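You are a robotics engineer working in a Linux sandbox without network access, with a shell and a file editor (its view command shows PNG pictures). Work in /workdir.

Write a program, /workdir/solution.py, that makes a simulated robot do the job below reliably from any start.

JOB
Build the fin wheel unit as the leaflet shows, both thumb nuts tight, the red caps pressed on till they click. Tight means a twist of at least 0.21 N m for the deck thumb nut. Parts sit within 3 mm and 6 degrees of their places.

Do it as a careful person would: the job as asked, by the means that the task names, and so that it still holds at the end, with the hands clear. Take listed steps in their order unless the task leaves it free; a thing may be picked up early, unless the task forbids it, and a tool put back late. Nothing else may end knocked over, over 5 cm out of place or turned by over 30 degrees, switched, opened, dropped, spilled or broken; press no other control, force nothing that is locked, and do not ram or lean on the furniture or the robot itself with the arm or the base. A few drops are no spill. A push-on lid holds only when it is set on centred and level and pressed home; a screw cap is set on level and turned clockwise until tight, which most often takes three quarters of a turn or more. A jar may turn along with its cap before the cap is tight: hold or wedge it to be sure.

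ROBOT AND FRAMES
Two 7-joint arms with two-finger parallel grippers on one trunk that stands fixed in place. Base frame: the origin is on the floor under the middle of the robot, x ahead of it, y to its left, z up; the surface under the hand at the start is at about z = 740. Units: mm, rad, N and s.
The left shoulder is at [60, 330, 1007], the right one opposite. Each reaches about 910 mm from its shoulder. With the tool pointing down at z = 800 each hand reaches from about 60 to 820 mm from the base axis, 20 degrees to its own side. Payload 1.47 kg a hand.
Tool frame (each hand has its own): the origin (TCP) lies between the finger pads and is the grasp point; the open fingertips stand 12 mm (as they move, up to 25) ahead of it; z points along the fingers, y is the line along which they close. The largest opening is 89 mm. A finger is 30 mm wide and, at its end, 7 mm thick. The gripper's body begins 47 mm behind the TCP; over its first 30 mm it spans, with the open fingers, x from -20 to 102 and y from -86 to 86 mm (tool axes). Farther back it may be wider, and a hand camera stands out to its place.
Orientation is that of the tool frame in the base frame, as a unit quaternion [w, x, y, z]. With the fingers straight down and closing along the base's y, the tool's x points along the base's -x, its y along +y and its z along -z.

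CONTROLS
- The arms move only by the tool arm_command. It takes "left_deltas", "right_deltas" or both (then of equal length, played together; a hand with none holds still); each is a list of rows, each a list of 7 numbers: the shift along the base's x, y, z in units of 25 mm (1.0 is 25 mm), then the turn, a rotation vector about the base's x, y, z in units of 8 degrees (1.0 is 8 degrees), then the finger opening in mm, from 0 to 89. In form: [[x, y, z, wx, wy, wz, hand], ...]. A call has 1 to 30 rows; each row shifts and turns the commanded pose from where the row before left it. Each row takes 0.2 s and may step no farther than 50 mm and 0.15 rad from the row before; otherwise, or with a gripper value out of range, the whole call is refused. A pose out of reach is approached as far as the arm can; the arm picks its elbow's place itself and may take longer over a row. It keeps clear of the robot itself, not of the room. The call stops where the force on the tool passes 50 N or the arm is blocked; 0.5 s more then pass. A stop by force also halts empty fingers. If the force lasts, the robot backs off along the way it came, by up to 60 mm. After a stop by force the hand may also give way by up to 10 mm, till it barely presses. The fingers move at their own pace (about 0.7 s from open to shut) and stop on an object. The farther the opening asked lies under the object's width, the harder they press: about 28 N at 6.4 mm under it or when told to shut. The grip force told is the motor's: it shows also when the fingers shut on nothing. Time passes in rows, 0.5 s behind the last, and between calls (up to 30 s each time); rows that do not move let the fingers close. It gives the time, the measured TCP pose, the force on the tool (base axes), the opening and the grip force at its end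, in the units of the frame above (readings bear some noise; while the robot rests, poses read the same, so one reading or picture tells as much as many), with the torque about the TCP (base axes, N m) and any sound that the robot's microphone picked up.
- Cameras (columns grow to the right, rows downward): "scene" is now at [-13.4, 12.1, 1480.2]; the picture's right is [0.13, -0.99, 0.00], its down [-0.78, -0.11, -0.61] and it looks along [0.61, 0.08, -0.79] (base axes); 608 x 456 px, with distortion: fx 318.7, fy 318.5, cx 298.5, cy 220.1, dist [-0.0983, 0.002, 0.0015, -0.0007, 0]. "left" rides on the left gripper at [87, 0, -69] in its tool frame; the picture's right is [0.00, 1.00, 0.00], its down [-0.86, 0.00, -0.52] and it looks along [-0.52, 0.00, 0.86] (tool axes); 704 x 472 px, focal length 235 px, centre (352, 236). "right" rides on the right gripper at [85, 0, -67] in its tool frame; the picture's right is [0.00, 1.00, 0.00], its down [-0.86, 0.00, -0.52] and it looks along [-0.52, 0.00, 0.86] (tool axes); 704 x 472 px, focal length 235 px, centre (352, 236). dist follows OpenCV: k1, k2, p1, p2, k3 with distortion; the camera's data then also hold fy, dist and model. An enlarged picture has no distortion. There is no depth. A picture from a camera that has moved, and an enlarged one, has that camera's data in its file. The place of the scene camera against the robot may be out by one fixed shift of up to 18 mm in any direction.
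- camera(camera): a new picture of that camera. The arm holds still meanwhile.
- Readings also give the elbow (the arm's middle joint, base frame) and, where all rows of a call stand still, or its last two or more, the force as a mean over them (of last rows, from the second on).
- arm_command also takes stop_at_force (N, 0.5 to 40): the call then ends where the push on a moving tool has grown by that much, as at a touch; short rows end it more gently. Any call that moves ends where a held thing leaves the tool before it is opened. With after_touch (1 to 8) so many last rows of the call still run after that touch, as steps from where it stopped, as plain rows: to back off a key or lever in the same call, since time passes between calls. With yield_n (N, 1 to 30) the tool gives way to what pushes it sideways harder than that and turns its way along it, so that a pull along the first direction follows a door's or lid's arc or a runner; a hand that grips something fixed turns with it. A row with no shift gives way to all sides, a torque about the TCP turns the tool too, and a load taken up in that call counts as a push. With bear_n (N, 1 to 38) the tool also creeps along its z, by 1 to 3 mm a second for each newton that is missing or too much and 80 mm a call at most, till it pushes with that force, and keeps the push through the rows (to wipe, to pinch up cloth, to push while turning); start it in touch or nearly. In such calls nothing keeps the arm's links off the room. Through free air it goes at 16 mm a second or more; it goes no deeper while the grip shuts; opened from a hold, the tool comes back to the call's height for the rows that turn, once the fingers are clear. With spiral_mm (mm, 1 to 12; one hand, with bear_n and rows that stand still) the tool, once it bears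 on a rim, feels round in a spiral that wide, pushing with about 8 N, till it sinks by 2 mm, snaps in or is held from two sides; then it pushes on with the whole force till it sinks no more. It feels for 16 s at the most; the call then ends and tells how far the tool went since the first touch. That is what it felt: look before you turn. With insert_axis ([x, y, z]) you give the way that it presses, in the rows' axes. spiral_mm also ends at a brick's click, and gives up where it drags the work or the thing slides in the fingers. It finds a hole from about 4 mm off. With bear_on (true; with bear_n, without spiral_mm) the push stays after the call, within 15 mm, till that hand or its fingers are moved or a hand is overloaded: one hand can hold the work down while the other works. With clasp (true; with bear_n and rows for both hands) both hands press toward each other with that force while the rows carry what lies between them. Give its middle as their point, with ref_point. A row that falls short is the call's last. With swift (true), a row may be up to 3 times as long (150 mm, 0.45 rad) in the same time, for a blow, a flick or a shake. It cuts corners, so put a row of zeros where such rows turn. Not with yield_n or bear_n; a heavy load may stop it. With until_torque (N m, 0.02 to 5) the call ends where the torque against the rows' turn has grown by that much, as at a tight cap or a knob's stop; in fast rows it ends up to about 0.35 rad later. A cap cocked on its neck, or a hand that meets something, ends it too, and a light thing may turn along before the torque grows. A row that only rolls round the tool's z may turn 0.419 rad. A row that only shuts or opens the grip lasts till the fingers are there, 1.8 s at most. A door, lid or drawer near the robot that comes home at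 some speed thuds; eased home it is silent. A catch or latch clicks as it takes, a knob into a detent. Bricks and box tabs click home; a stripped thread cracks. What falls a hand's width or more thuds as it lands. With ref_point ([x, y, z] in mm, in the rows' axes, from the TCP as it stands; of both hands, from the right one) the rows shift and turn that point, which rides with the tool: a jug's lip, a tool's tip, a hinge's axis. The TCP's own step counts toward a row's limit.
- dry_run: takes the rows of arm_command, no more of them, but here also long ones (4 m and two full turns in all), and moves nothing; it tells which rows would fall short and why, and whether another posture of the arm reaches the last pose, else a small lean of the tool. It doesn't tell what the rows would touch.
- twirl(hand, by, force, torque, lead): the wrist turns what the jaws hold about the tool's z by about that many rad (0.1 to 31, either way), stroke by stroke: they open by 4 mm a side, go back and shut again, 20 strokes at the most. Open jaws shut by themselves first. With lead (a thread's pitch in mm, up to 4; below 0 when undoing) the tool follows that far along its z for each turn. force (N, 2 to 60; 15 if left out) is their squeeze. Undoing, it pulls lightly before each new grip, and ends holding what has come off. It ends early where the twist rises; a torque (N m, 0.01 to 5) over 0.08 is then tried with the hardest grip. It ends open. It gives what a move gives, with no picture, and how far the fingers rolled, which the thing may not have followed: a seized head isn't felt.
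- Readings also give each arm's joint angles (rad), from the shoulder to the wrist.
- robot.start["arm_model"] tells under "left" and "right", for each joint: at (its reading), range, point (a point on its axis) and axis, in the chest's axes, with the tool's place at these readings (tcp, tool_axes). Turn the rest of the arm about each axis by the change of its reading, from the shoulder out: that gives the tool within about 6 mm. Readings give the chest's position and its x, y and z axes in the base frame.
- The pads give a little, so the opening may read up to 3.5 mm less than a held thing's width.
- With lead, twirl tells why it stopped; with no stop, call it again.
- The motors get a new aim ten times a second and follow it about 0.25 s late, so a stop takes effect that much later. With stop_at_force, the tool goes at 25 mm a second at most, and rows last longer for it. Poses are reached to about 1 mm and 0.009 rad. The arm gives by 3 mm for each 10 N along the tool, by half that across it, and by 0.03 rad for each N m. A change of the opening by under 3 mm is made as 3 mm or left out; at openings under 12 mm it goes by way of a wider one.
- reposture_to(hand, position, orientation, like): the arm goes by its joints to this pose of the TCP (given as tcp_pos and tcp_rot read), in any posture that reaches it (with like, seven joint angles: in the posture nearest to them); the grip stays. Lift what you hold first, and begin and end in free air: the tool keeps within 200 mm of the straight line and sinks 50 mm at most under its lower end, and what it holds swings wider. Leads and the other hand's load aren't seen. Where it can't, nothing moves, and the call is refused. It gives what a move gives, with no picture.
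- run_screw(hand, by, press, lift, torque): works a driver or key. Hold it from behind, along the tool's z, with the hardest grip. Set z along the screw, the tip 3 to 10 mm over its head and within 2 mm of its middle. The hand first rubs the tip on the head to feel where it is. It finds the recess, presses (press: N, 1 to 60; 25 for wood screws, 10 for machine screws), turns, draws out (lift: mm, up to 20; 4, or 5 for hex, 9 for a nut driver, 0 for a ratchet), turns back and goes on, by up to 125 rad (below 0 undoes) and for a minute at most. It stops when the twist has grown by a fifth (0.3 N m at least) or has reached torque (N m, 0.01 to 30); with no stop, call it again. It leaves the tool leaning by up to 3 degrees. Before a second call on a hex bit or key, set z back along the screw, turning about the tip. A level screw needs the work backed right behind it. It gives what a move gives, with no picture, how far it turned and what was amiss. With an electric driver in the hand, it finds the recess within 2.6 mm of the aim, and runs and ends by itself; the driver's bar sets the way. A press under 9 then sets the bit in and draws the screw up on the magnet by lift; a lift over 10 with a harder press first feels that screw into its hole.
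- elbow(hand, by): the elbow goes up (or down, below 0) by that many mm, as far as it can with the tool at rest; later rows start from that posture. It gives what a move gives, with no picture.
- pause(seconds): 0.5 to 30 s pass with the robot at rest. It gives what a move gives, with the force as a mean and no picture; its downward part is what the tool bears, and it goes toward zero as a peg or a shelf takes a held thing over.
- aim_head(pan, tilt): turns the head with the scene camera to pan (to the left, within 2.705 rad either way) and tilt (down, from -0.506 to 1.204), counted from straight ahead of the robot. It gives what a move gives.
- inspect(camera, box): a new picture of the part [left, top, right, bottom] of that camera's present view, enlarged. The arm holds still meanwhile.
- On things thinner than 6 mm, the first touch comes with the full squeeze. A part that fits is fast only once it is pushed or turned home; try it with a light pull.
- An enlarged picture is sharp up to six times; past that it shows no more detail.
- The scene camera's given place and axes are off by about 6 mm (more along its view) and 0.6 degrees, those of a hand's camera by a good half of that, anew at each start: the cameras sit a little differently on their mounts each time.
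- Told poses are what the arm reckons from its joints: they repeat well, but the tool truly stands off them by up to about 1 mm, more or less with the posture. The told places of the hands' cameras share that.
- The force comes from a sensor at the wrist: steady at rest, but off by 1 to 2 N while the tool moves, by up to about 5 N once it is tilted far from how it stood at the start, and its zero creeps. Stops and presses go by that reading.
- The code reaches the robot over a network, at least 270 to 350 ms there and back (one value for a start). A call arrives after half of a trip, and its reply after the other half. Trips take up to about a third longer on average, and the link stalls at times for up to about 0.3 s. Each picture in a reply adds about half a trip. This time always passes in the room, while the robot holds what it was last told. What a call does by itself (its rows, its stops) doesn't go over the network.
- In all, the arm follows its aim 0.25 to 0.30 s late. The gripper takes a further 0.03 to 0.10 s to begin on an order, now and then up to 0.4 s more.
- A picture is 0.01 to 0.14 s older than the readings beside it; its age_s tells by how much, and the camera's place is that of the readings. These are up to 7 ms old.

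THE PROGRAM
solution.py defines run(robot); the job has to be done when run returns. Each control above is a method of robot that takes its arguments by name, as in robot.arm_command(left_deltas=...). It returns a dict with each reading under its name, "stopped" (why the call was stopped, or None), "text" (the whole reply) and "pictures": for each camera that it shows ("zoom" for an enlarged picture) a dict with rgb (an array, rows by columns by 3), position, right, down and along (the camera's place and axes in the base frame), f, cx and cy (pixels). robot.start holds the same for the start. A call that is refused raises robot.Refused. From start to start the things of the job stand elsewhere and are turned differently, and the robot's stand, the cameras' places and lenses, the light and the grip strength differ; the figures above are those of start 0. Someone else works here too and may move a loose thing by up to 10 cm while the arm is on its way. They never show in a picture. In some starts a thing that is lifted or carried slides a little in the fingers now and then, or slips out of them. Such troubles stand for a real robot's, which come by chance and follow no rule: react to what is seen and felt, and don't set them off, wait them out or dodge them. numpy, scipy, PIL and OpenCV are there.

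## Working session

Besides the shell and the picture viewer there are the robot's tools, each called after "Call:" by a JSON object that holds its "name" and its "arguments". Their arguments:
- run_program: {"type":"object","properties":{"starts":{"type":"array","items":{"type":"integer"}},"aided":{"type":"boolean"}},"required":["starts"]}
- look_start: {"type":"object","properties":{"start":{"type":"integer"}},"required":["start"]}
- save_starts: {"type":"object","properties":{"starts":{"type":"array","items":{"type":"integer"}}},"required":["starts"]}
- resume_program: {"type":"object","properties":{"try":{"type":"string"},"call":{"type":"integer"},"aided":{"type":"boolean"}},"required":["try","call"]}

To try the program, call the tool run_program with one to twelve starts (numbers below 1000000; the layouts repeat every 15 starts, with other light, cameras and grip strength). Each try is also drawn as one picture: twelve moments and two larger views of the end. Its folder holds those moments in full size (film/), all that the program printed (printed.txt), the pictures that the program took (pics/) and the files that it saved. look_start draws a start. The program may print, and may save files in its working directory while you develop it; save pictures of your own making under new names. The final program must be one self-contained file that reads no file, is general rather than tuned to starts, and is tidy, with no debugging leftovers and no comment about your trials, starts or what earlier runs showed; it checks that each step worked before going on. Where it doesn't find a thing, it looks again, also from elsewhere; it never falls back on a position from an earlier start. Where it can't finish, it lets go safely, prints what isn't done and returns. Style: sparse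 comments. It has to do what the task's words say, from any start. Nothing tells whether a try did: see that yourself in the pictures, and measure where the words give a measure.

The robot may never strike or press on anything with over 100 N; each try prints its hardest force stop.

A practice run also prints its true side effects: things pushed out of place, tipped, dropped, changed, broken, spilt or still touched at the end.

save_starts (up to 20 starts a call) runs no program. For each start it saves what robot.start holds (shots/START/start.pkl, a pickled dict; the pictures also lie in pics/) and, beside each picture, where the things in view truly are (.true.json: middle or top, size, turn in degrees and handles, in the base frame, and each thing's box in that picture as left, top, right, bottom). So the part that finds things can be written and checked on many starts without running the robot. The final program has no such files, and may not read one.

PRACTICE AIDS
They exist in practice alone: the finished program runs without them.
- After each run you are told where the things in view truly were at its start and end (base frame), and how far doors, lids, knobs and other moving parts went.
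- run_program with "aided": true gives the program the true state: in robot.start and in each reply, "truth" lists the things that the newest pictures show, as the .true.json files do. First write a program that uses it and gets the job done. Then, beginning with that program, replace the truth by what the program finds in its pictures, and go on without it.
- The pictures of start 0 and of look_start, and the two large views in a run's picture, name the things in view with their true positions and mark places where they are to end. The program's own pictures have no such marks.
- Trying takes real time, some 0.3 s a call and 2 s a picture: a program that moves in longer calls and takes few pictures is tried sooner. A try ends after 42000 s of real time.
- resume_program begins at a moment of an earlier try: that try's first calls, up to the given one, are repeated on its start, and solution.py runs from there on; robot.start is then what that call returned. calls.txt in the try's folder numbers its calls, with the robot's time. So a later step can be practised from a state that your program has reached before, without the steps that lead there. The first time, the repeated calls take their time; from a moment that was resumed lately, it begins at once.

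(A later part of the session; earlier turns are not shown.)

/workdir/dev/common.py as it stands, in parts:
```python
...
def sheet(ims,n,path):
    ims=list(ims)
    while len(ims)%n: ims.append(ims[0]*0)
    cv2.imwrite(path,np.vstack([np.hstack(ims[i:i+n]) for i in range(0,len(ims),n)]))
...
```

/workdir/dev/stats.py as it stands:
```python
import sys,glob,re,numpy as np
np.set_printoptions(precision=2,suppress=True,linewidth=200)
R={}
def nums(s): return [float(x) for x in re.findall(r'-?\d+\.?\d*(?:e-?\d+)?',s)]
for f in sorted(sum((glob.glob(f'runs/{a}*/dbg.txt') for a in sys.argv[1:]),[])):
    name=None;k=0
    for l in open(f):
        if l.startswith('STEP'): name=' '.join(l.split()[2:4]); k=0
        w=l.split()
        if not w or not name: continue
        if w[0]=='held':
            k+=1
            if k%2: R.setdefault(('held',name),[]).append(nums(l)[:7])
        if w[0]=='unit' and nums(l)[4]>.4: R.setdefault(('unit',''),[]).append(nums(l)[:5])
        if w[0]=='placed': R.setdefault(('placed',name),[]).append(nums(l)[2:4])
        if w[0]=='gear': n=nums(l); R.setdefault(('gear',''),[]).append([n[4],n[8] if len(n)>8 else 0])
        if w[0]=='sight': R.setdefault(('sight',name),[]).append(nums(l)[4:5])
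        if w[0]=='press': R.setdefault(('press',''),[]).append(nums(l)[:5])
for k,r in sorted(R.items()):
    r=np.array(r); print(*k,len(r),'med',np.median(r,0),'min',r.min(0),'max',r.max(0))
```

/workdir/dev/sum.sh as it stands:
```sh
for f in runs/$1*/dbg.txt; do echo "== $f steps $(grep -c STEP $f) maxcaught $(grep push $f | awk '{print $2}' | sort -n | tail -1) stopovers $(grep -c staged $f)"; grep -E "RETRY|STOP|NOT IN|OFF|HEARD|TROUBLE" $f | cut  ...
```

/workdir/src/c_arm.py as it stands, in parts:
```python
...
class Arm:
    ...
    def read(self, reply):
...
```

Call:
{"name": "run_program", "arguments": {"starts": [7,8,9,10,11,12,13,14], "aided": true}}

```text
start 7: the program ran to its end; ended at 1202 s after 422 calls; force stops 0; side effects: none; picture: runs/017_start7/film.png
truly, at the start (base frame, mm): drive gear middle [552.0, -167.0, 763.0], turned -69.0 degrees; pulling wheel middle [455.0, 114.0, 747.0], turned 139.0 degrees; drive gear middle [739.0, -292.0, 763.0], turned 12.0 degrees; sealing wheel middle [473.0, 195.0, 747.0], turned -22.0 degrees; drive gear middle [777.0, -477.0, 763.0], turned 100.0 degrees; pulling wheel middle [480.0, -422.0, 747.0], turned -151.0 degrees; drive gear middle [761.0, -377.0, 763.0], turned -170.0 degrees; sealing wheel middle [445.0, 18.0, 747.0], turned -111.0 degrees; idler gear middle [626.0, -360.0, 751.0], turned 89.0 degrees; deck plate middle [655.0, 180.0, 751.0], turned -10.0 degrees; wheel cap middle [575.0, -12.0, 747.0], turned -62.0 degrees; wheel cap middle [779.0, 38.0, 747.0], turned 98.0 degrees; wheel cap middle [573.0, 326.0, 747.0], turned -131.0 degrees; wheel cap middle [658.0, 362.0, 747.0], turned 116.0 degrees; deck thumb nut middle [758.0, -222.0, 755.0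], turned -2.0 degrees; deck thumb nut middle [899.0, -382.0, 755.0], turned -134.0 degrees
truly, at the end (base frame, mm): drive gear middle [700.0, -145.0, 783.0], turned -29.0 degrees; pulling wheel middle [700.0, -55.0, 799.0], turned 123.0 degrees; drive gear middle [650.0, -55.0, 783.0], turned 54.0 degrees; sealing wheel middle [650.0, -145.0, 799.0], turned -52.0 degrees; drive gear middle [650.0, -145.0, 783.0], turned 128.0 degrees; pulling wheel middle [650.0, -55.0, 799.0], turned -126.0 degrees; drive gear middle [700.0, -55.0, 783.0], turned -117.0 degrees; sealing wheel middle [700.0, -145.0, 799.0], turned -149.0 degrees; idler gear middle [700.0, -100.0, 771.0], turned 158.0 degrees; deck plate middle [675.0, -101.0, 796.0], turned -90.0 degrees; wheel cap middle [700.0, -55.0, 813.0], turned -38.0 degrees; wheel cap middle [650.0, -145.0, 813.0], turned 130.0 degrees; wheel cap middle [700.0, -145.0, 813.0], turned -167.0 degrees; wheel cap middle [650.0, -55.0, 813.0], turned 80.0 degrees; deck thumb nut middle [675.0, -210.0, 805.0], turned 5.0 degrees; deck thumb nut middle [675.0, 10.0, 805.0], turned -130.0 degrees

start 8: the program ran to its end; ended at 225 s after 114 calls; force stops 0; side effects: none; picture: runs/017_start8/film.png
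truly, at the start (base frame, mm): drive gear middle [570.0, -238.0, 763.0], turned -9.0 degrees; pulling wheel middle [771.0, 129.0, 747.0], turned 125.0 degrees; drive gear middle [629.0, -90.0, 763.0], turned 114.0 degrees; sealing wheel middle [475.0, 379.0, 747.0], turned 162.0 degrees; drive gear middle [760.0, -71.0, 763.0], turned 1.0 degrees; pulling wheel middle [540.0, 72.0, 747.0], turned 10.0 degrees; drive gear middle [768.0, 21.0, 763.0], turned 37.0 degrees; sealing wheel middle [534.0, 178.0, 747.0], turned 157.0 degrees; idler gear middle [498.0, -139.0, 751.0], turned 98.0 degrees; deck plate middle [666.0, 309.0, 751.0], turned -10.0 degrees; wheel cap middle [467.0, 182.0, 747.0], turned 48.0 degrees; wheel cap middle [767.0, 424.0, 747.0], turned 41.0 degrees; wheel cap middle [557.0, 481.0, 747.0], turned 97.0 degrees; wheel cap middle [685.0, 443.0, 747.0], turned -119.0 degrees; deck thumb nut middle [493.0, -217.0, 755.0], turned -114.0 degrees; deck thumb nut middle [722.0, -180.0, 755.0], turned 176.0 degrees
truly, at the end (base frame, mm): drive gear middle [700.0, 55.0, 783.0], turned -5.0 degrees; pulling wheel middle [771.0, 129.0, 747.0], turned 125.0 degrees; drive gear middle [700.0, 145.0, 783.0], turned 134.0 degrees; sealing wheel middle [475.0, 379.0, 747.0], turned 162.0 degrees; drive gear middle [760.0, -71.0, 763.0], turned 1.0 degrees; pulling wheel middle [540.0, 72.0, 747.0], turned 10.0 degrees; drive gear middle [770.0, 23.0, 763.0], turned 45.0 degrees; sealing wheel middle [534.0, 178.0, 747.0], turned 157.0 degrees; idler gear middle [700.0, 100.0, 771.0], turned 88.0 degrees; deck plate middle [666.0, 309.0, 751.0], turned -10.0 degrees; wheel cap middle [467.0, 182.0, 747.0], turned 48.0 degrees; wheel cap middle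 [767.0, 424.0, 747.0], turned 41.0 degrees; wheel cap middle [557.0, 481.0, 747.0], turned 97.0 degrees; wheel cap middle [685.0, 443.0, 747.0], turned -119.0 degrees; deck thumb nut middle [493.0, -217.0, 755.0], turned -114.0 degrees; deck thumb nut middle [722.0, -180.0, 755.0], turned 176.0 degrees
Not done: dropped

start 9: the program ran to its end; ended at 1076 s after 402 calls; force stops 0; side effects: none; picture: runs/017_start9/film.png
truly, at the start (base frame, mm): drive gear middle [494.0, 64.0, 763.0], turned 108.0 degrees; pulling wheel middle [556.0, -178.0, 747.0], turned -87.0 degrees; drive gear middle [667.0, -348.0, 763.0], turned -91.0 degrees; sealing wheel middle [558.0, 168.0, 747.0], turned -116.0 degrees; drive gear middle [569.0, -340.0, 763.0], turned -12.0 degrees; pulling wheel middle [524.0, -63.0, 747.0], turned -134.0 degrees; drive gear middle [764.0, -276.0, 763.0], turned -170.0 degrees; sealing wheel middle [783.0, 113.0, 747.0], turned 99.0 degrees; idler gear middle [770.0, -79.0, 751.0], turned -20.0 degrees; deck plate middle [666.0, 300.0, 751.0], turned -1.0 degrees; wheel cap middle [734.0, 397.0, 747.0], turned -159.0 degrees; wheel cap middle [463.0, 155.0, 747.0], turned 61.0 degrees; wheel cap middle [495.0, 322.0, 747.0], turned 130.0 degrees; wheel cap middle [714.0, 476.0, 747.0], turned 154.0 degrees; deck thumb nut middle [667.0, -112.0, 755.0], turned -15.0 degrees; deck thumb nut middle [539.0, -254.0, 755.0], turned -88.0 degrees
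truly, at the end (base frame, mm): drive gear middle [700.0, 95.0, 783.0], turned 78.0 degrees; pulling wheel middle [650.0, 95.0, 799.0], turned -82.0 degrees; drive gear middle [650.0, 5.0, 783.0], turned -91.0 degrees; sealing wheel middle [700.0, 4.0, 799.0], turned -111.0 degrees; drive gear middle [700.0, 4.0, 783.0], turned 9.0 degrees; pulling wheel middle [700.0, 95.0, 799.0], turned -102.0 degrees; drive gear middle [650.0, 95.0, 783.0], turned -142.0 degrees; sealing wheel middle [650.0, 5.0, 799.0], turned 149.0 degrees; deck plate middle [675.0, 50.0, 796.0], turned -90.0 degrees; wheel cap middle [650.0, 95.0, 813.0], turned 177.0 degrees; wheel cap middle [700.0, 95.0, 813.0], turned 64.0 degrees; wheel cap middle [700.0, 5.0, 813.0], turned 102.0 degrees; wheel cap middle [650.0, 5.0, 813.0], turned 114.0 degrees; deck thumb nut middle [675.0, -60.0, 805.0], turned -85.0 degrees; deck thumb nut middle [675.0, 160.0, 805.0], turned -35.0 degrees

start 10: the program ran to its end; ended at 1027 s after 382 calls; force stops 0; side effects: none; picture: runs/017_start10/film.png
truly, at the start (base frame, mm): drive gear middle [687.0, -278.0, 763.0], turned -170.0 degrees; pulling wheel middle [549.0, -97.0, 747.0], turned -3.0 degrees; drive gear middle [632.0, -388.0, 763.0], turned 160.0 degrees; sealing wheel middle [810.0, -50.0, 747.0], turned 113.0 degrees; drive gear middle [811.0, -210.0, 763.0], turned 93.0 degrees; pulling wheel middle [521.0, -10.0, 747.0], turned 52.0 degrees; drive gear middle [725.0, -404.0, 763.0], turned 46.0 degrees; sealing wheel middle [525.0, -233.0, 747.0], turned 95.0 degrees; idler gear middle [479.0, -141.0, 751.0], turned 0.0 degrees; deck plate middle [591.0, 129.0, 751.0], turned 3.0 degrees; wheel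 cap middle [593.0, 281.0, 747.0], turned -160.0 degrees; wheel cap middle [488.0, 256.0, 747.0], turned -43.0 degrees; wheel cap middle [495.0, 338.0, 747.0], turned -130.0 degrees; wheel cap middle [774.0, 172.0, 747.0], turned -56.0 degrees; deck thumb nut middle [549.0, -387.0, 755.0], turned 86.0 degrees; deck thumb nut middle [577.0, -533.0, 755.0], turned -108.0 degrees
truly, at the end (base frame, mm): drive gear middle [650.0, -55.0, 783.0], turned -175.0 degrees; pulling wheel middle [650.0, -55.0, 799.0], turned -55.0 degrees; drive gear middle [700.0, -55.0, 783.0], turned -138.0 degrees; sealing wheel middle [650.0, -145.0, 799.0], turned 89.0 degrees; drive gear middle [650.0, -145.0, 783.0], turned 87.0 degrees; pulling wheel middle [700.0, -55.0, 799.0], turned 42.0 degrees; drive gear middle [700.0, -145.0, 783.0], turned 120.0 degrees; sealing wheel middle [700.0, -146.0, 799.0], turned 60.0 degrees; idler gear middle [700.0, -100.0, 771.0], turned 23.0 degrees; deck plate middle [675.0, -100.0, 796.0], turned 90.0 degrees; wheel cap middle [650.0, -55.0, 813.0], turned 172.0 degrees; wheel cap middle [700.0, -55.0, 813.0], turned -71.0 degrees; wheel cap middle [700.0, -145.0, 813.0], turned -170.0 degrees; wheel cap middle [650.0, -145.0, 813.0], turned -84.0 degrees; deck thumb nut middle [675.0, -210.0, 805.0], turned 101.0 degrees; deck thumb nut middle [675.0, 10.0, 805.0], turned -63.0 degrees

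start 11: the program ran to its end; ended at 310 s after 158 calls; force stops 0; side effects: fin deck is still touched; picture: runs/017_start11/film.png
truly, at the start (base frame, mm): drive gear middle [547.0, -119.0, 763.0], turned 10.0 degrees; pulling wheel middle [542.0, -211.0, 747.0], turned 19.0 degrees; drive gear middle [429.0, -75.0, 763.0], turned 95.0 degrees; sealing wheel middle [482.0, 433.0, 747.0], turned 16.0 degrees; drive gear middle [673.0, -276.0, 763.0], turned 6.0 degrees; pulling wheel middle [774.0, -132.0, 747.0], turned 144.0 degrees; drive gear middle [631.0, -368.0, 763.0], turned -61.0 degrees; sealing wheel middle [537.0, -2.0, 747.0], turned -86.0 degrees; idler gear middle [761.0, -372.0, 751.0], turned 97.0 degrees; deck plate middle [594.0, 244.0, 751.0], turned 12.0 degrees; wheel cap middle [787.0, 132.0, 747.0], turned -157.0 degrees; wheel cap middle [550.0, 390.0, 747.0], turned 180.0 degrees; wheel cap middle [881.0, 406.0, 747.0], turned -28.0 degrees; wheel cap middle [781.0, 297.0, 747.0], turned -55.0 degrees; deck thumb nut middle [517.0, -290.0, 755.0], turned -50.0 degrees; deck thumb nut middle [454.0, -215.0, 755.0], turned -63.0 degrees
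truly, at the end (base frame, mm): drive gear middle [700.0, 45.0, 783.0], turned 37.0 degrees; pulling wheel middle [542.0, -211.0, 747.0], turned 19.0 degrees; drive gear middle [650.0, -45.0, 783.0], turned 59.0 degrees; sealing wheel middle [482.0, 433.0, 747.0], turned 16.0 degrees; drive gear middle [650.0, 45.0, 783.0], turned 10.0 degrees; pulling wheel middle [774.0, -132.0, 747.0], turned 144.0 degrees; drive gear middle [700.0, -45.0, 783.0], turned -33.0 degrees; sealing wheel middle [537.0, -2.0, 747.0], turned -86.0 degrees; idler gear middle [700.0, 0.0, 771.0], turned 143.0 degrees; deck plate middle [649.0, 0.0, 825.0], turned -92.0 degrees; wheel cap middle [787.0, 132.0, 747.0], turned -157.0 degrees; wheel cap middle [550.0, 390.0, 747.0], turned 180.0 degrees; wheel cap middle [881.0, 406.0, 747.0], turned -28.0 degrees; wheel cap middle [781.0, 297.0, 747.0], turned -55.0 degrees; deck thumb nut middle [517.0, -290.0, 755.0], turned -50.0 degrees; deck thumb nut middle [454.0, -215.0, 755.0], turned -63.0 degrees
Not done: not in

start 12: the program ran to its end; ended at 1312 s after 432 calls; force stops 0; side effects: none; picture: runs/017_start12/film.png
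truly, at the start (base frame, mm): drive gear middle [799.0, -324.0, 763.0], turned 65.0 degrees; pulling wheel middle [794.0, -1.0, 747.0], turned 23.0 degrees; drive gear middle [537.0, -473.0, 763.0], turned -56.0 degrees; sealing wheel middle [575.0, -148.0, 747.0], turned -88.0 degrees; drive gear middle [653.0, -263.0, 763.0], turned 170.0 degrees; pulling wheel middle [685.0, -341.0, 747.0], turned 89.0 degrees; drive gear middle [497.0, -227.0, 763.0], turned 16.0 degrees; sealing wheel middle [484.0, -100.0, 747.0], turned 157.0 degrees; idler gear middle [747.0, -416.0, 751.0], turned -93.0 degrees; deck plate middle [644.0, 145.0, 751.0], turned 0.0 degrees; wheel cap middle [652.0, 55.0, 747.0], turned 90.0 degrees; wheel cap middle [559.0, 29.0, 747.0], turned -123.0 degrees; wheel cap middle [557.0, 265.0, 747.0], turned 59.0 degrees; wheel cap middle [776.0, 320.0, 747.0], turned -36.0 degrees; deck thumb nut middle [458.0, -522.0, 755.0], turned 59.0 degrees; deck thumb nut middle [487.0, -391.0, 755.0], turned 143.0 degrees
truly, at the end (base frame, mm): drive gear middle [650.0, -145.0, 783.0], turned 113.0 degrees; pulling wheel middle [650.0, -56.0, 799.0], turned 23.0 degrees; drive gear middle [700.0, -145.0, 783.0], turned 21.0 degrees; sealing wheel middle [650.0, -145.0, 799.0], turned -67.0 degrees; drive gear middle [650.0, -55.0, 783.0], turned 83.0 degrees; pulling wheel middle [700.0, -55.0, 799.0], turned 114.0 degrees; drive gear middle [700.0, -55.0, 783.0], turned 54.0 degrees; sealing wheel middle [700.0, -146.0, 799.0], turned 142.0 degrees; idler gear middle [700.0, -100.0, 771.0], turned -37.0 degrees; deck plate middle [675.0, -100.0, 796.0], turned 90.0 degrees; wheel cap middle [652.0, 55.0, 747.0], turned 90.0 degrees; wheel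 cap middle [700.0, -55.0, 813.0], turned -132.0 degrees; wheel cap middle [700.0, -145.0, 813.0], turned 23.0 degrees; wheel cap middle [650.0, -55.0, 813.0], turned -68.0 degrees; deck thumb nut middle [675.0, 10.0, 805.0], turned 104.0 degrees; deck thumb nut middle [675.0, -210.0, 805.0], turned 157.0 degrees
Not done: tries

start 13: the program ran to its end; ended at 1307 s after 420 calls; force stops 0; side effects: none; picture: runs/017_start13/film.png
truly, at the start (base frame, mm): drive gear middle [491.0, -313.0, 763.0], turned -67.0 degrees; pulling wheel middle [642.0, -170.0, 747.0], turned -37.0 degrees; drive gear middle [704.0, -274.0, 763.0], turned 2.0 degrees; sealing wheel middle [474.0, 157.0, 747.0], turned 17.0 degrees; drive gear middle [509.0, -183.0, 763.0], turned -92.0 degrees; pulling wheel middle [462.0, -102.0, 747.0], turned 91.0 degrees; drive gear middle [737.0, -170.0, 763.0], turned -162.0 degrees; sealing wheel middle [538.0, -27.0, 747.0], turned -17.0 degrees; idler gear middle [728.0, -439.0, 751.0], turned 98.0 degrees; deck plate middle [663.0, 245.0, 751.0], turned 7.0 degrees; wheel cap middle [547.0, 49.0, 747.0], turned 92.0 degrees; wheel cap middle [609.0, 354.0, 747.0], turned 160.0 degrees; wheel cap middle [839.0, 47.0, 747.0], turned -106.0 degrees; wheel cap middle [480.0, 368.0, 747.0], turned 120.0 degrees; deck thumb nut middle [558.0, -102.0, 755.0], turned -143.0 degrees; deck thumb nut middle [852.0, -272.0, 755.0], turned 104.0 degrees
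truly, at the end (base frame, mm): drive gear middle [700.0, -45.0, 783.0], turned -48.0 degrees; pulling wheel middle [650.0, 45.0, 799.0], turned 6.0 degrees; drive gear middle [650.0, 45.0, 783.0], turned 6.0 degrees; sealing wheel middle [700.0, -45.0, 799.0], turned -48.0 degrees; drive gear middle [700.0, 45.0, 783.0], turned -70.0 degrees; pulling wheel middle [700.0, 44.0, 799.0], turned 112.0 degrees; drive gear middle [650.0, -45.0, 783.0], turned -161.0 degrees; sealing wheel middle [650.0, -45.0, 799.0], turned -42.0 degrees; idler gear middle [700.0, 0.0, 771.0], turned 164.0 degrees; deck plate middle [675.0, 0.0, 796.0], turned -90.0 degrees; wheel cap middle [700.0, 45.0, 813.0], turned 100.0 degrees; wheel cap middle [650.0, 45.0, 813.0], turned 132.0 degrees; wheel cap middle [650.0, -45.0, 813.0], turned -102.0 degrees; wheel cap middle [700.0, -45.0, 813.0], turned 84.0 degrees; deck thumb nut middle [675.0, 110.0, 805.0], turned -127.0 degrees; deck thumb nut middle [675.0, -110.0, 805.0], turned 123.0 degrees

start 14: the program ran to its end; ended at 70 s after 28 calls; force stops 0; side effects: none; picture: runs/017_start14/film.png
truly, at the start (base frame, mm): drive gear middle [494.0, -39.0, 763.0], turned 13.0 degrees; pulling wheel middle [468.0, -150.0, 747.0], turned 79.0 degrees; drive gear middle [503.0, -277.0, 763.0], turned 39.0 degrees; sealing wheel middle [498.0, 53.0, 747.0], turned 150.0 degrees; drive gear middle [606.0, -325.0, 763.0], turned -32.0 degrees; pulling wheel middle [569.0, -143.0, 747.0], turned -67.0 degrees; drive gear middle [555.0, -412.0, 763.0], turned -11.0 degrees; sealing wheel middle [585.0, 7.0, 747.0], turned 126.0 degrees; idler gear middle [754.0, -252.0, 751.0], turned -171.0 degrees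; deck plate middle [683.0, 150.0, 751.0], turned 3.0 degrees; wheel cap middle [553.0, 308.0, 747.0], turned 126.0 degrees; wheel cap middle [739.0, 251.0, 747.0], turned 126.0 degrees; wheel cap middle [651.0, 345.0, 747.0], turned -126.0 degrees; wheel cap middle [466.0, 193.0, 747.0], turned 160.0 degrees; deck thumb nut middle [773.0, -91.0, 755.0], turned 63.0 degrees; deck thumb nut middle [773.0, -384.0, 755.0], turned -110.0 degrees
truly, at the end (base frame, mm): drive gear middle [494.0, -39.0, 763.0], turned 13.0 degrees; pulling wheel middle [468.0, -150.0, 747.0], turned 79.0 degrees; drive gear middle [503.0, -277.0, 763.0], turned 39.0 degrees; sealing wheel middle [498.0, 53.0, 747.0], turned 150.0 degrees; drive gear middle [606.0, -325.0, 763.0], turned -32.0 degrees; pulling wheel middle [569.0, -143.0, 747.0], turned -67.0 degrees; drive gear middle [555.0, -412.0, 763.0], turned -11.0 degrees; sealing wheel middle [585.0, 7.0, 747.0], turned 126.0 degrees; idler gear middle [754.0, -252.0, 751.0], turned -171.0 degrees; deck plate middle [683.0, 150.0, 751.0], turned 3.0 degrees; wheel cap middle [553.0, 308.0, 747.0], turned 126.0 degrees; wheel cap middle [739.0, 251.0, 747.0], turned 126.0 degrees; wheel cap middle [651.0, 345.0, 747.0], turned -126.0 degrees; wheel cap middle [466.0, 193.0, 747.0], turned 160.0 degrees; deck thumb nut middle [773.0, -91.0, 755.0], turned 63.0 degrees; deck thumb nut middle [773.0, -384.0, 755.0], turned -110.0 degrees
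Not done: the base's pins can't be made out
```

```bash
cd /workdir && sh dev/sum.sh 017; python3 dev/stats.py 017 | grep -E "held|cap|press"
```

```text
== runs/017_start10/dbg.txt steps 16 maxcaught 2 stopovers 0
  OFF [ 0.62 -0.41  5.  ] [ 0.01 -0.31  0.13]
== runs/017_start11/dbg.txt steps 6 maxcaught 9 stopovers 0
  OFF [-25.02   0.73  -0.1 ] [ 0.06 -0.15  0.16]
  OFF [-24.19  -0.15  12.7 ] [ 0.2  -0.15  0.37]
  NOT IN
== runs/017_start12/dbg.txt steps 16 maxcaught 2 stopovers 0
RETRY the wheel cap is not where it was seen
RETRY the wheel cap is not where it was seen
RETRY the wheel cap is not where it was seen
RETRY the wheel cap is not where it was seen
RETRY the wheel cap is not where it was seen
RETRY the wheel cap is not where it was seen
== runs/017_start13/dbg.txt steps 18 maxcaught 2 stopovers 1
  OFF [-0.26 -0.25  5.7 ] [ 0.04  0.01 -0.28]
  OFF [-0.35 -0.27 -5.74] [-0.01 -0.    0.1 ]
RETRY the wheel cap is not where it was seen
== runs/017_start14/dbg.txt steps 0 maxcaught  stopovers 0
== runs/017_start7/dbg.txt steps 18 maxcaught 3 stopovers 2
  OFF [ 0.95 -0.46  4.9 ] [-0.24 -0.21  0.01]
== runs/017_start8/dbg.txt steps 4 maxcaught 3 stopovers 0
  STOP stopped in row 5 (left hand): the held thing left the tool; the commanded pose is now the measured one [764.7  21.5 842.2]
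== runs/017_start9/dbg.txt steps 17 maxcaught 3 stopovers 1
held deck plate 6 med [ 1.1   0.03  0.29  0.    0.04 -0.07  0.72] min [ 0.8  -0.5  -0.23  0.   -0.2  -0.39  0.61] max [1.72 0.97 0.74 0.   0.14 0.21 0.92]
held drive gear 26 med [-0.26  0.19  0.15  0.    0.05 -0.11  0.85] min [-1.2  -0.64 -1.17  0.   -0.19 -0.62  0.67] max [1.22 1.49 0.94 0.   0.27 1.29 0.92]
held idler gear 7 med [0.43 0.05 0.25 0.   0.14 0.   0.55] min [-0.74 -0.84 -0.1  -0.    0.07  0.    0.41] max [ 0.83  1.12  0.93 -0.    0.17  0.    0.58]
held pulling wheel 10 med [-0.29  0.09 -0.02  0.   -0.08 -0.01  0.91] min [-1.4  -1.24 -0.7  -0.   -0.26 -0.87  0.74] max [ 0.58  0.94  0.87 -0.    0.11  0.35  0.99]
held sealing wheel 10 med [ 0.02 -0.34 -0.02  0.   -0.02 -0.01  0.94] min [-0.7  -2.34 -0.36  0.   -0.2  -3.12  0.82] max [1.05 1.06 0.79 0.   0.13 0.4  0.99]
held thumb nut 14 med [-0.03 -0.17  0.29  0.   -0.01  0.    0.97] min [-0.94 -1.38 -1.04  0.   -0.12  0.    0.62] max [0.69 0.78 0.72 0.   0.13 0.   1.  ]
held wheel cap 19 med [-0.48  0.09 -0.59  0.   -0.06  0.    0.32] min [-1.01 -1.45 -1.01 -0.   -0.19  0.    0.13] max [ 0.55  0.98  0.01 -0.    0.07  0.    0.52]
placed wheel cap 19 med [-2.39  0.72] min [-2.78  0.  ] max [0.  0.8]
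press  19 med [ 4.   -0.28 -5.7   3.1  21.3 ] min [  3.    -1.04 -10.5   -3.7   15.2 ] max [ 5.    0.75 -4.2   4.6  29.7 ]
sight wheel cap 42 med [0.67] min [0.] max [0.91]
```

```bash
cd /workdir; cat runs/017_start14/dbg.txt | cut -c1-150; echo; sed -n '/STEP 3/,$p' runs/017_start8/dbg.txt | cut -c1-170; echo; sed -n '/STEP 5/,$p' runs/017_start11/dbg.txt | cut -c1-150 | head -9; echo; tail -5 runs/017_start12/dbg.txt | cut -c1-150; grep -B3 RETRY runs/017_start13/dbg.txt | cut -c1-150; python3 - <<'E'
exec(open('/workdir/dev/common.py').read())
z=sorted(glob.glob('runs/017_start14/pics/*_zoom.png'))
a=[cv2.resize(cv2.imread(f),(528,354)) for f in z[-4:]]
n=len(glob.glob('runs/017_start12/v*.jpg'))
a.append(cv2.resize(cv2.imread('runs/017_start12/v%03d.jpg'%n),(528,354)))
a.append(cv2.resize(cv2.imread(sorted(glob.glob('runs/017_start11/v*.jpg'))[-1]),(528,354)))
sheet(a,3,'pics/c.png')
E
```

```text
cal left [ 2.91 -0.72  4.83 -0.    0.    0.  ] [ 675.36 -100.33  739.9 ] -0.11 4
cal right [-3.61 -1.47 -1.72 -0.01 -0.01 -0.  ] [ 676.32 -100.37  739.89] 0.23 2

STEP 3 drive gear left 24 -4 -12 -4.5 None
  sight drive gear [767.89  21.15 740.  ] -22.1 0.93 | true [ 0.11 -0.15  0.  ] dyaw -0.9 tilt 0 z [740.0, 786.0]
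  shut 22.0 [ 0.14  0.42 -0.62] [0.1 0.3 0.3]
  STOP stopped in row 5 (left hand): the held thing left the tool; the commanded pose is now the measured one [764.7  21.5 842.2]
survey dri:755,-70 dri:769,20 whe:466,181 pul:539,71 thu:491,-218 whe:554,479 thu:724,-182 sea:532,176 whe:681,440 sea:473,376 whe:763,421 pul:770,128 dec:665,309

STEP 5 deck plate left 0 12 -102 -3.7 None
  sight deck plate [593.49 244.27 740.  ] 11.9 0.87 | true [ 0.51 -0.27  0.  ] dyaw 0.1 tilt 0 z [740.0, 762.0]
  shut 18.0 [-0.89 -0.67  0.5 ] [ 0.2 -0.4 -0.2]
  OFF [-25.02   0.73  -0.1 ] [ 0.06 -0.15  0.16]
  held [ 1.11 -0.26  0.29] [-0.    0.14  0.21] 0.61 18.0 | true [-1.11  0.12 -1.19] dyaw -0.3 tilt 0 z [831.0, 854.0]
  held [ 2.06 -0.58  0.89] [-0.14  0.18 -0.18] 0.7 18.0 | true [-0.81  1.08 -1.79] dyaw 0.1 tilt 0 z [831.0, 854.0]
  pic 6
  OFF [-24.19  -0.15  12.7 ] [ 0.2  -0.15  0.37]
  push 0 31.1 [-24.29  -0.45] [-0.1 -0.1  1.3]

survey whe:653,55 whe:774,-160 whe:775,-60
  sight wheel cap [ 763.66 -167.83  740.  ] 0.0 0.0 | true [-63.66  22.83  66.  ] dyaw -0.0 tilt 0 z [806.0, 820.0]
  pic 21
RETRY the wheel cap is not where it was seen
survey whe:653,55 whe:774,-160 whe:775,-60
STEP 12 wheel cap right 12 36 -4 -5.2 None
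  sight wheel cap [546.45  48.95 740.  ] 0.0 0.34 | true [0.55 0.05 0.  ] dyaw -0.0 tilt 0 z [740.0, 754.0]
  pic 14
RETRY the wheel cap is not where it was seen
```

View /workdir/pics/c.png

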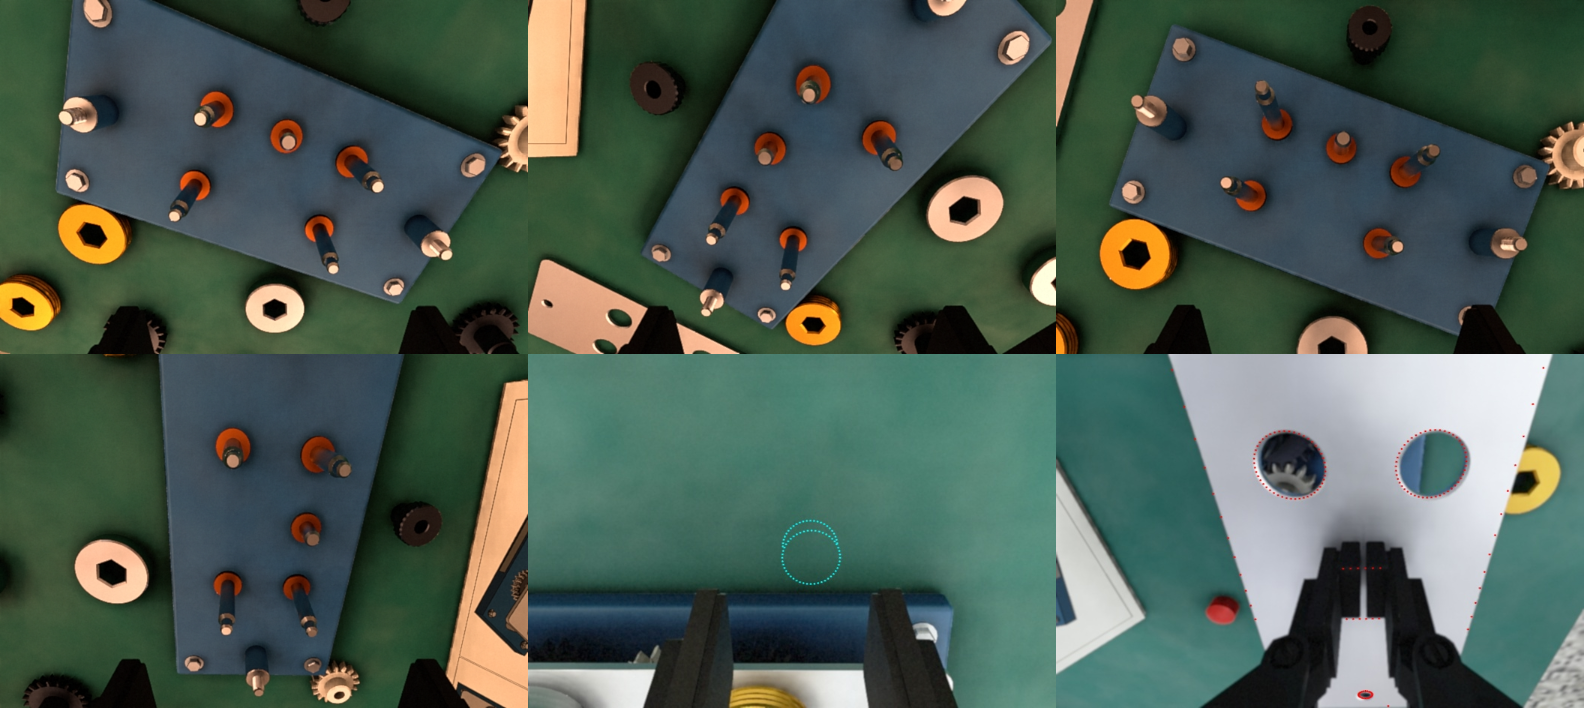

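```bash
cd /workdir && wc -l src/*.py dev/*.py && cat src/a_head.py src/b_shapes.py
```

```text
   62 src/a_head.py
  125 src/b_shapes.py
  360 src/b_vision.py
  141 src/c_arm.py
   90 src/d_plan.py
  384 src/e_job.py
   22 dev/basepos.py
    9 dev/build.py
  226 dev/collect.py
   33 dev/common.py
   26 dev/dbg.py
   26 dev/lib0.py
   20 dev/stats.py
   21 dev/t1.py
    2 dev/t10.py
    7 dev/t11.py
   19 dev/t12.py
   69 dev/t2.py
    8 dev/t3.py
   14 dev/t4.py
    7 dev/t5.py
   27 dev/t6.py
   12 dev/t7.py
   28 dev/t8.py
   17 dev/t9.py
   24 dev/v0.py
   16 dev/x_cap.py
    9 dev/x_jam.py
    9 dev/x_nut.py
   19 dev/x_track.py
 1832 total
"""Builds the fin wheel unit: idler, drive gears, deck plate, thumb nuts, wheels and caps.

Lengths are in mm. A pose is a position and a 3 x 3 matrix whose columns are its axes.
A part's origin is the middle of its underside.
"""
from dataclasses import dataclass, field
from itertools import product

import cv2
import numpy as np
from scipy.spatial.transform import Rotation

UP = np.array([0.0, 0.0, 1.0])
TABLE_Z = 740.0


class Stuck(Exception):
    """A step can't be done."""


# ---------------------------------------------------------------- geometry

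def turn(vector):
    return Rotation.from_rotvec(vector).as_matrix()


def turn_of(matrix):
    return Rotation.from_matrix(matrix).as_rotvec()


def spin(degrees):
    return turn(UP * np.radians(degrees))


def wrap(angle, period=360.0):
    return (angle + period / 2) % period - period / 2


def heading(vector):
    return np.degrees(np.arctan2(vector[1], vector[0]))


def unit(v):
    return v / np.maximum(np.linalg.norm(v, axis=-1, keepdims=True), 1e-9)


def apart(a, b):
    return float(np.hypot(a[0] - b[0], a[1] - b[1]))


def at_height(point, z):
    return np.array([point[0], point[1], z], float)


def lean_of(axes):
    return np.degrees(np.arccos(np.clip(axes[2, 2], -1, 1)))


def tool_axes(yaw, tilt=0.0):
    """Fingers down, the camera toward the heading yaw, the fingertips swung that way by tilt."""
    return spin(yaw) @ turn([0, -np.radians(tilt), 0]) @ np.diag([1.0, -1.0, -1.0])


# ---------------------------------------------------------------- the kit

ANY, DARKER, LIGHTER, ORANGE, REDDER = (0, 0, 0), (-0.6, -0.6, -0.6), (1, 0, 0), (1, 0, -0.5), (1, -1, 0)


def circle(radius, z, centre=(0, 0), inside=ANY, n=48):
    """Edge samples as rows of point, direction, the inside's contrast and whether it shows the spin."""
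    a = np.arange(n) * 2 * np.pi / n
    c, s, o = np.cos(a), np.sin(a), np.ones(n)
    return np.column_stack([centre[0] + radius * c, centre[1] + radius * s, z * o, -s, c, 0 * o,
                            np.tile(inside, (n, 1)), 0 * o])


def polygon(corners, z, per_side, inside=ANY):
    rows = []
    for a, b in zip(corners, np.roll(corners, -1, axis=0)):
        for k in np.linspace(0.12, 0.88, per_side):
            rows.append([*(a + k * (b - a)), z, *unit(b - a), 0, *inside, 1])
    return np.array(rows)


def hexagon(flats, z):
    a = np.radians(30 + 60 * np.arange(6))
    return polygon(flats / np.sqrt(3) * np.column_stack([np.cos(a), np.sin(a)]), z, 9)


def rectangle(length, width, z, per_side):
    return polygon(np.array([[1, 1], [-1, 1], [-1, -1], [1, -1]]) * [length / 2, width / 2], z, per_side)


@dataclass(eq=False)
class Shape:
    name: str
    edges: np.ndarray
    solids: list                  # upright cylinders: x, y, radius, bottom, top
    period: float = 0.0           # degrees after which its spin repeats
    grip: float = 0.0             # width between the pads
    tips: float = 0.0             # height of the fingertips above its underside
    looks: list = field(default_factory=list)   # rings of one colour: colour, height, inner and outer radius
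    slab: tuple = ()              # length, width and thickness of a flat body
    vague: float = 0.25           # how far its edges may show from where they are listed

    @property
    def height(self):
        return max(s[4] for s in self.solids)

    @property
    def radius(self):
        return max(np.hypot(s[0], s[1]) + s[2] for s in self.solids)


# The unit's frame: x away from the robot, y to its left, z = 0 on the table.
SHAFTS = [(25, 45), (25, -45), (-25, 45), (-25, -45)]
IDLER_PIN = (25, 0)
POSTS = [(0, 110), (0, -110)]
BASE_SIZE, PLATE_SIZE, HANDLE_SIZE = (140, 270, 16), (250, 110, 4), (27, 17.5, 22)
COLLAR_Z, POST_Z, NUT_Z, WHEEL_Z, CAP_Z = 20.0, 45.3, 49.5, 51.7, 66.0
IDLER_PIN_Z, STUD_Z, SHAFT_Z = 40.5, 59.0, 74.0

BASE = Shape("base", np.vstack(
    [circle(9.8, COLLAR_Z - 1, c, ORANGE, 32) for c in SHAFTS + [IDLER_PIN]]
    + [circle(2.6, SHAFT_Z, c, LIGHTER, 16) for c in SHAFTS]
    + [circle(3.05, STUD_Z, c, LIGHTER, 16) for c in POSTS]),
    [(*c, 5, 16, 66) for c in SHAFTS] + [(*c, 4, 66, SHAFT_Z - 1.4) for c in SHAFTS]
    + [(*IDLER_PIN, 5, 16, IDLER_PIN_Z)] + [(*c, 9, 16, POST_Z) for c in POSTS]
    + [(*c, 4, POST_Z, STUD_Z - 1) for c in POSTS], slab=BASE_SIZE)
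IDLER = Shape("idler gear", np.vstack([circle(5.1, 22, inside=DARKER), circle(11, 22), circle(16.9, 10)]),
              [(0, 0, 16.9, 0, 10), (0, 0, 22.5, 0, 7), (0, 0, 11, 10, 21), (0, 0, 10, 21, 22)], 0, 22, 12,
              [("light", 8, 9, 17), ("light", 22, 6, 10), ("light", 14, 5, 11), ("clear", 8, 26, 31)])
GEAR = Shape("drive gear", np.vstack([circle(5.25, 46, inside=DARKER), hexagon(15.1, 46), circle(21.9, 10, n=72)]),
             [(0, 0, 21.9, 0, 10), (0, 0, 27.5, 0, 7), (0, 0, 11, 10, 32), (0, 0, 9, 32, 45), (0, 0, 7.5, 45, 46)],
             60, 22, 14, [("dark", 8, 0, 16), ("dark", 8, 16, 24), ("dark", 43, 0, 7), ("clear", 8, 32, 37)])
GEAR_TOP = Shape("gear's top", np.vstack([hexagon(15.1, 46), circle(2.6, SHAFT_Z - COLLAR_Z, inside=LIGHTER, n=32)]),
                 GEAR.solids, 60)
NUT = Shape("thumb nut", np.vstack([circle(4.7, 30, inside=DARKER), circle(13, 30)]),
            [(0, 0, 8, 0, 18), (0, 0, 14, 18, 29), (0, 0, 13, 29, 30)], 0, 28, 14,
            [("dark", 28, 0, 12), ("dark", 20, 0, 12), ("dark", 6, 0, 6), ("clear", 24, 20, 25)])
WHEEL_EDGES = np.vstack([circle(23.7, 14, n=72), hexagon(20, 14)])
WHEEL_SOLIDS = [(0, 0, 24.5, 0, 13), (0, 0, 23.5, 13, 14)]
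GREY_WHEEL = Shape("pulling wheel", WHEEL_EDGES, WHEEL_SOLIDS, 60, 49, 2.5,
                   [("light", 14, 13, 18), ("light", 14, 18, 23), ("unlit", 14, 0, 8), ("clear", 10, 29, 34)])
GOLD_WHEEL = Shape("sealing wheel", WHEEL_EDGES, WHEEL_SOLIDS, 60, 49, 2.5,
                   [("gold", 14, 13, 18), ("gold", 14, 18, 23), ("clear", 10, 29, 34)])
CAP = Shape("wheel cap", np.vstack([circle(13, 14, inside=REDDER), circle(13, 0, inside=REDDER)]), [(0, 0, 13, 0, 14)],
            0, 26, 2.5, [("red", 13, 0, 11), ("red", 3, 0, 11), ("clear", 7, 19, 24)])
PLATE = Shape("deck plate", np.vstack(
    [circle(12.45, 4, (y, x), DARKER) for x, y in SHAFTS] + [circle(4.5, 4, (y, x), DARKER, 24) for x, y in POSTS]
    + [rectangle(250.4, 110.3, 4, 20), rectangle(*HANDLE_SIZE, 6)]),
    [(x, y, 4.7, 4, 22) for x in (-9.3, -3, 3, 9.3) for y in (-4.5, 4.5)], 180, 17.5, 6.5, slab=PLATE_SIZE,
    vague=0.7)
SMALL_PARTS = [GEAR, IDLER, GREY_WHEEL, GOLD_WHEEL, NUT, CAP]


@dataclass(eq=False)
class Part:
    shape: Shape
    pos: np.ndarray
    axes: np.ndarray = field(default_factory=lambda: np.eye(3))
    fit: float = 0.0
    exact: bool = False           # seen from close by

    @property
    def yaw(self):
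        return heading(self.axes[:, 0])

    def point(self, local):
        return self.pos + np.asarray(local, float) @ self.axes.T

    def carried_by(self, frame):
        """This part, given in the frame, in base coordinates."""
        return Part(self.shape, frame.point(self.pos), frame.axes @ self.axes, self.fit)

    def seen_from(self, frame):
        return Part(self.shape, (self.pos - frame.pos) @ frame.axes, frame.axes.T @ self.axes, self.fit)

    def gap(self, points):
        """How far points are from the part and the room under it."""
        x, y, z = np.moveaxis((points - self.pos) @ self.axes, -1, 0)
        gaps = [(np.hypot(x - a, y - b) - radius, z - top) for a, b, radius, _, top in self.shape.solids]
        if self.shape.slab:
            length, width, thickness = self.shape.slab
            gaps.append((np.maximum(abs(x) - length / 2, abs(y) - width / 2), z - thickness))
        return np.min([np.maximum(beside, above) for beside, above in gaps], axis=0)
```

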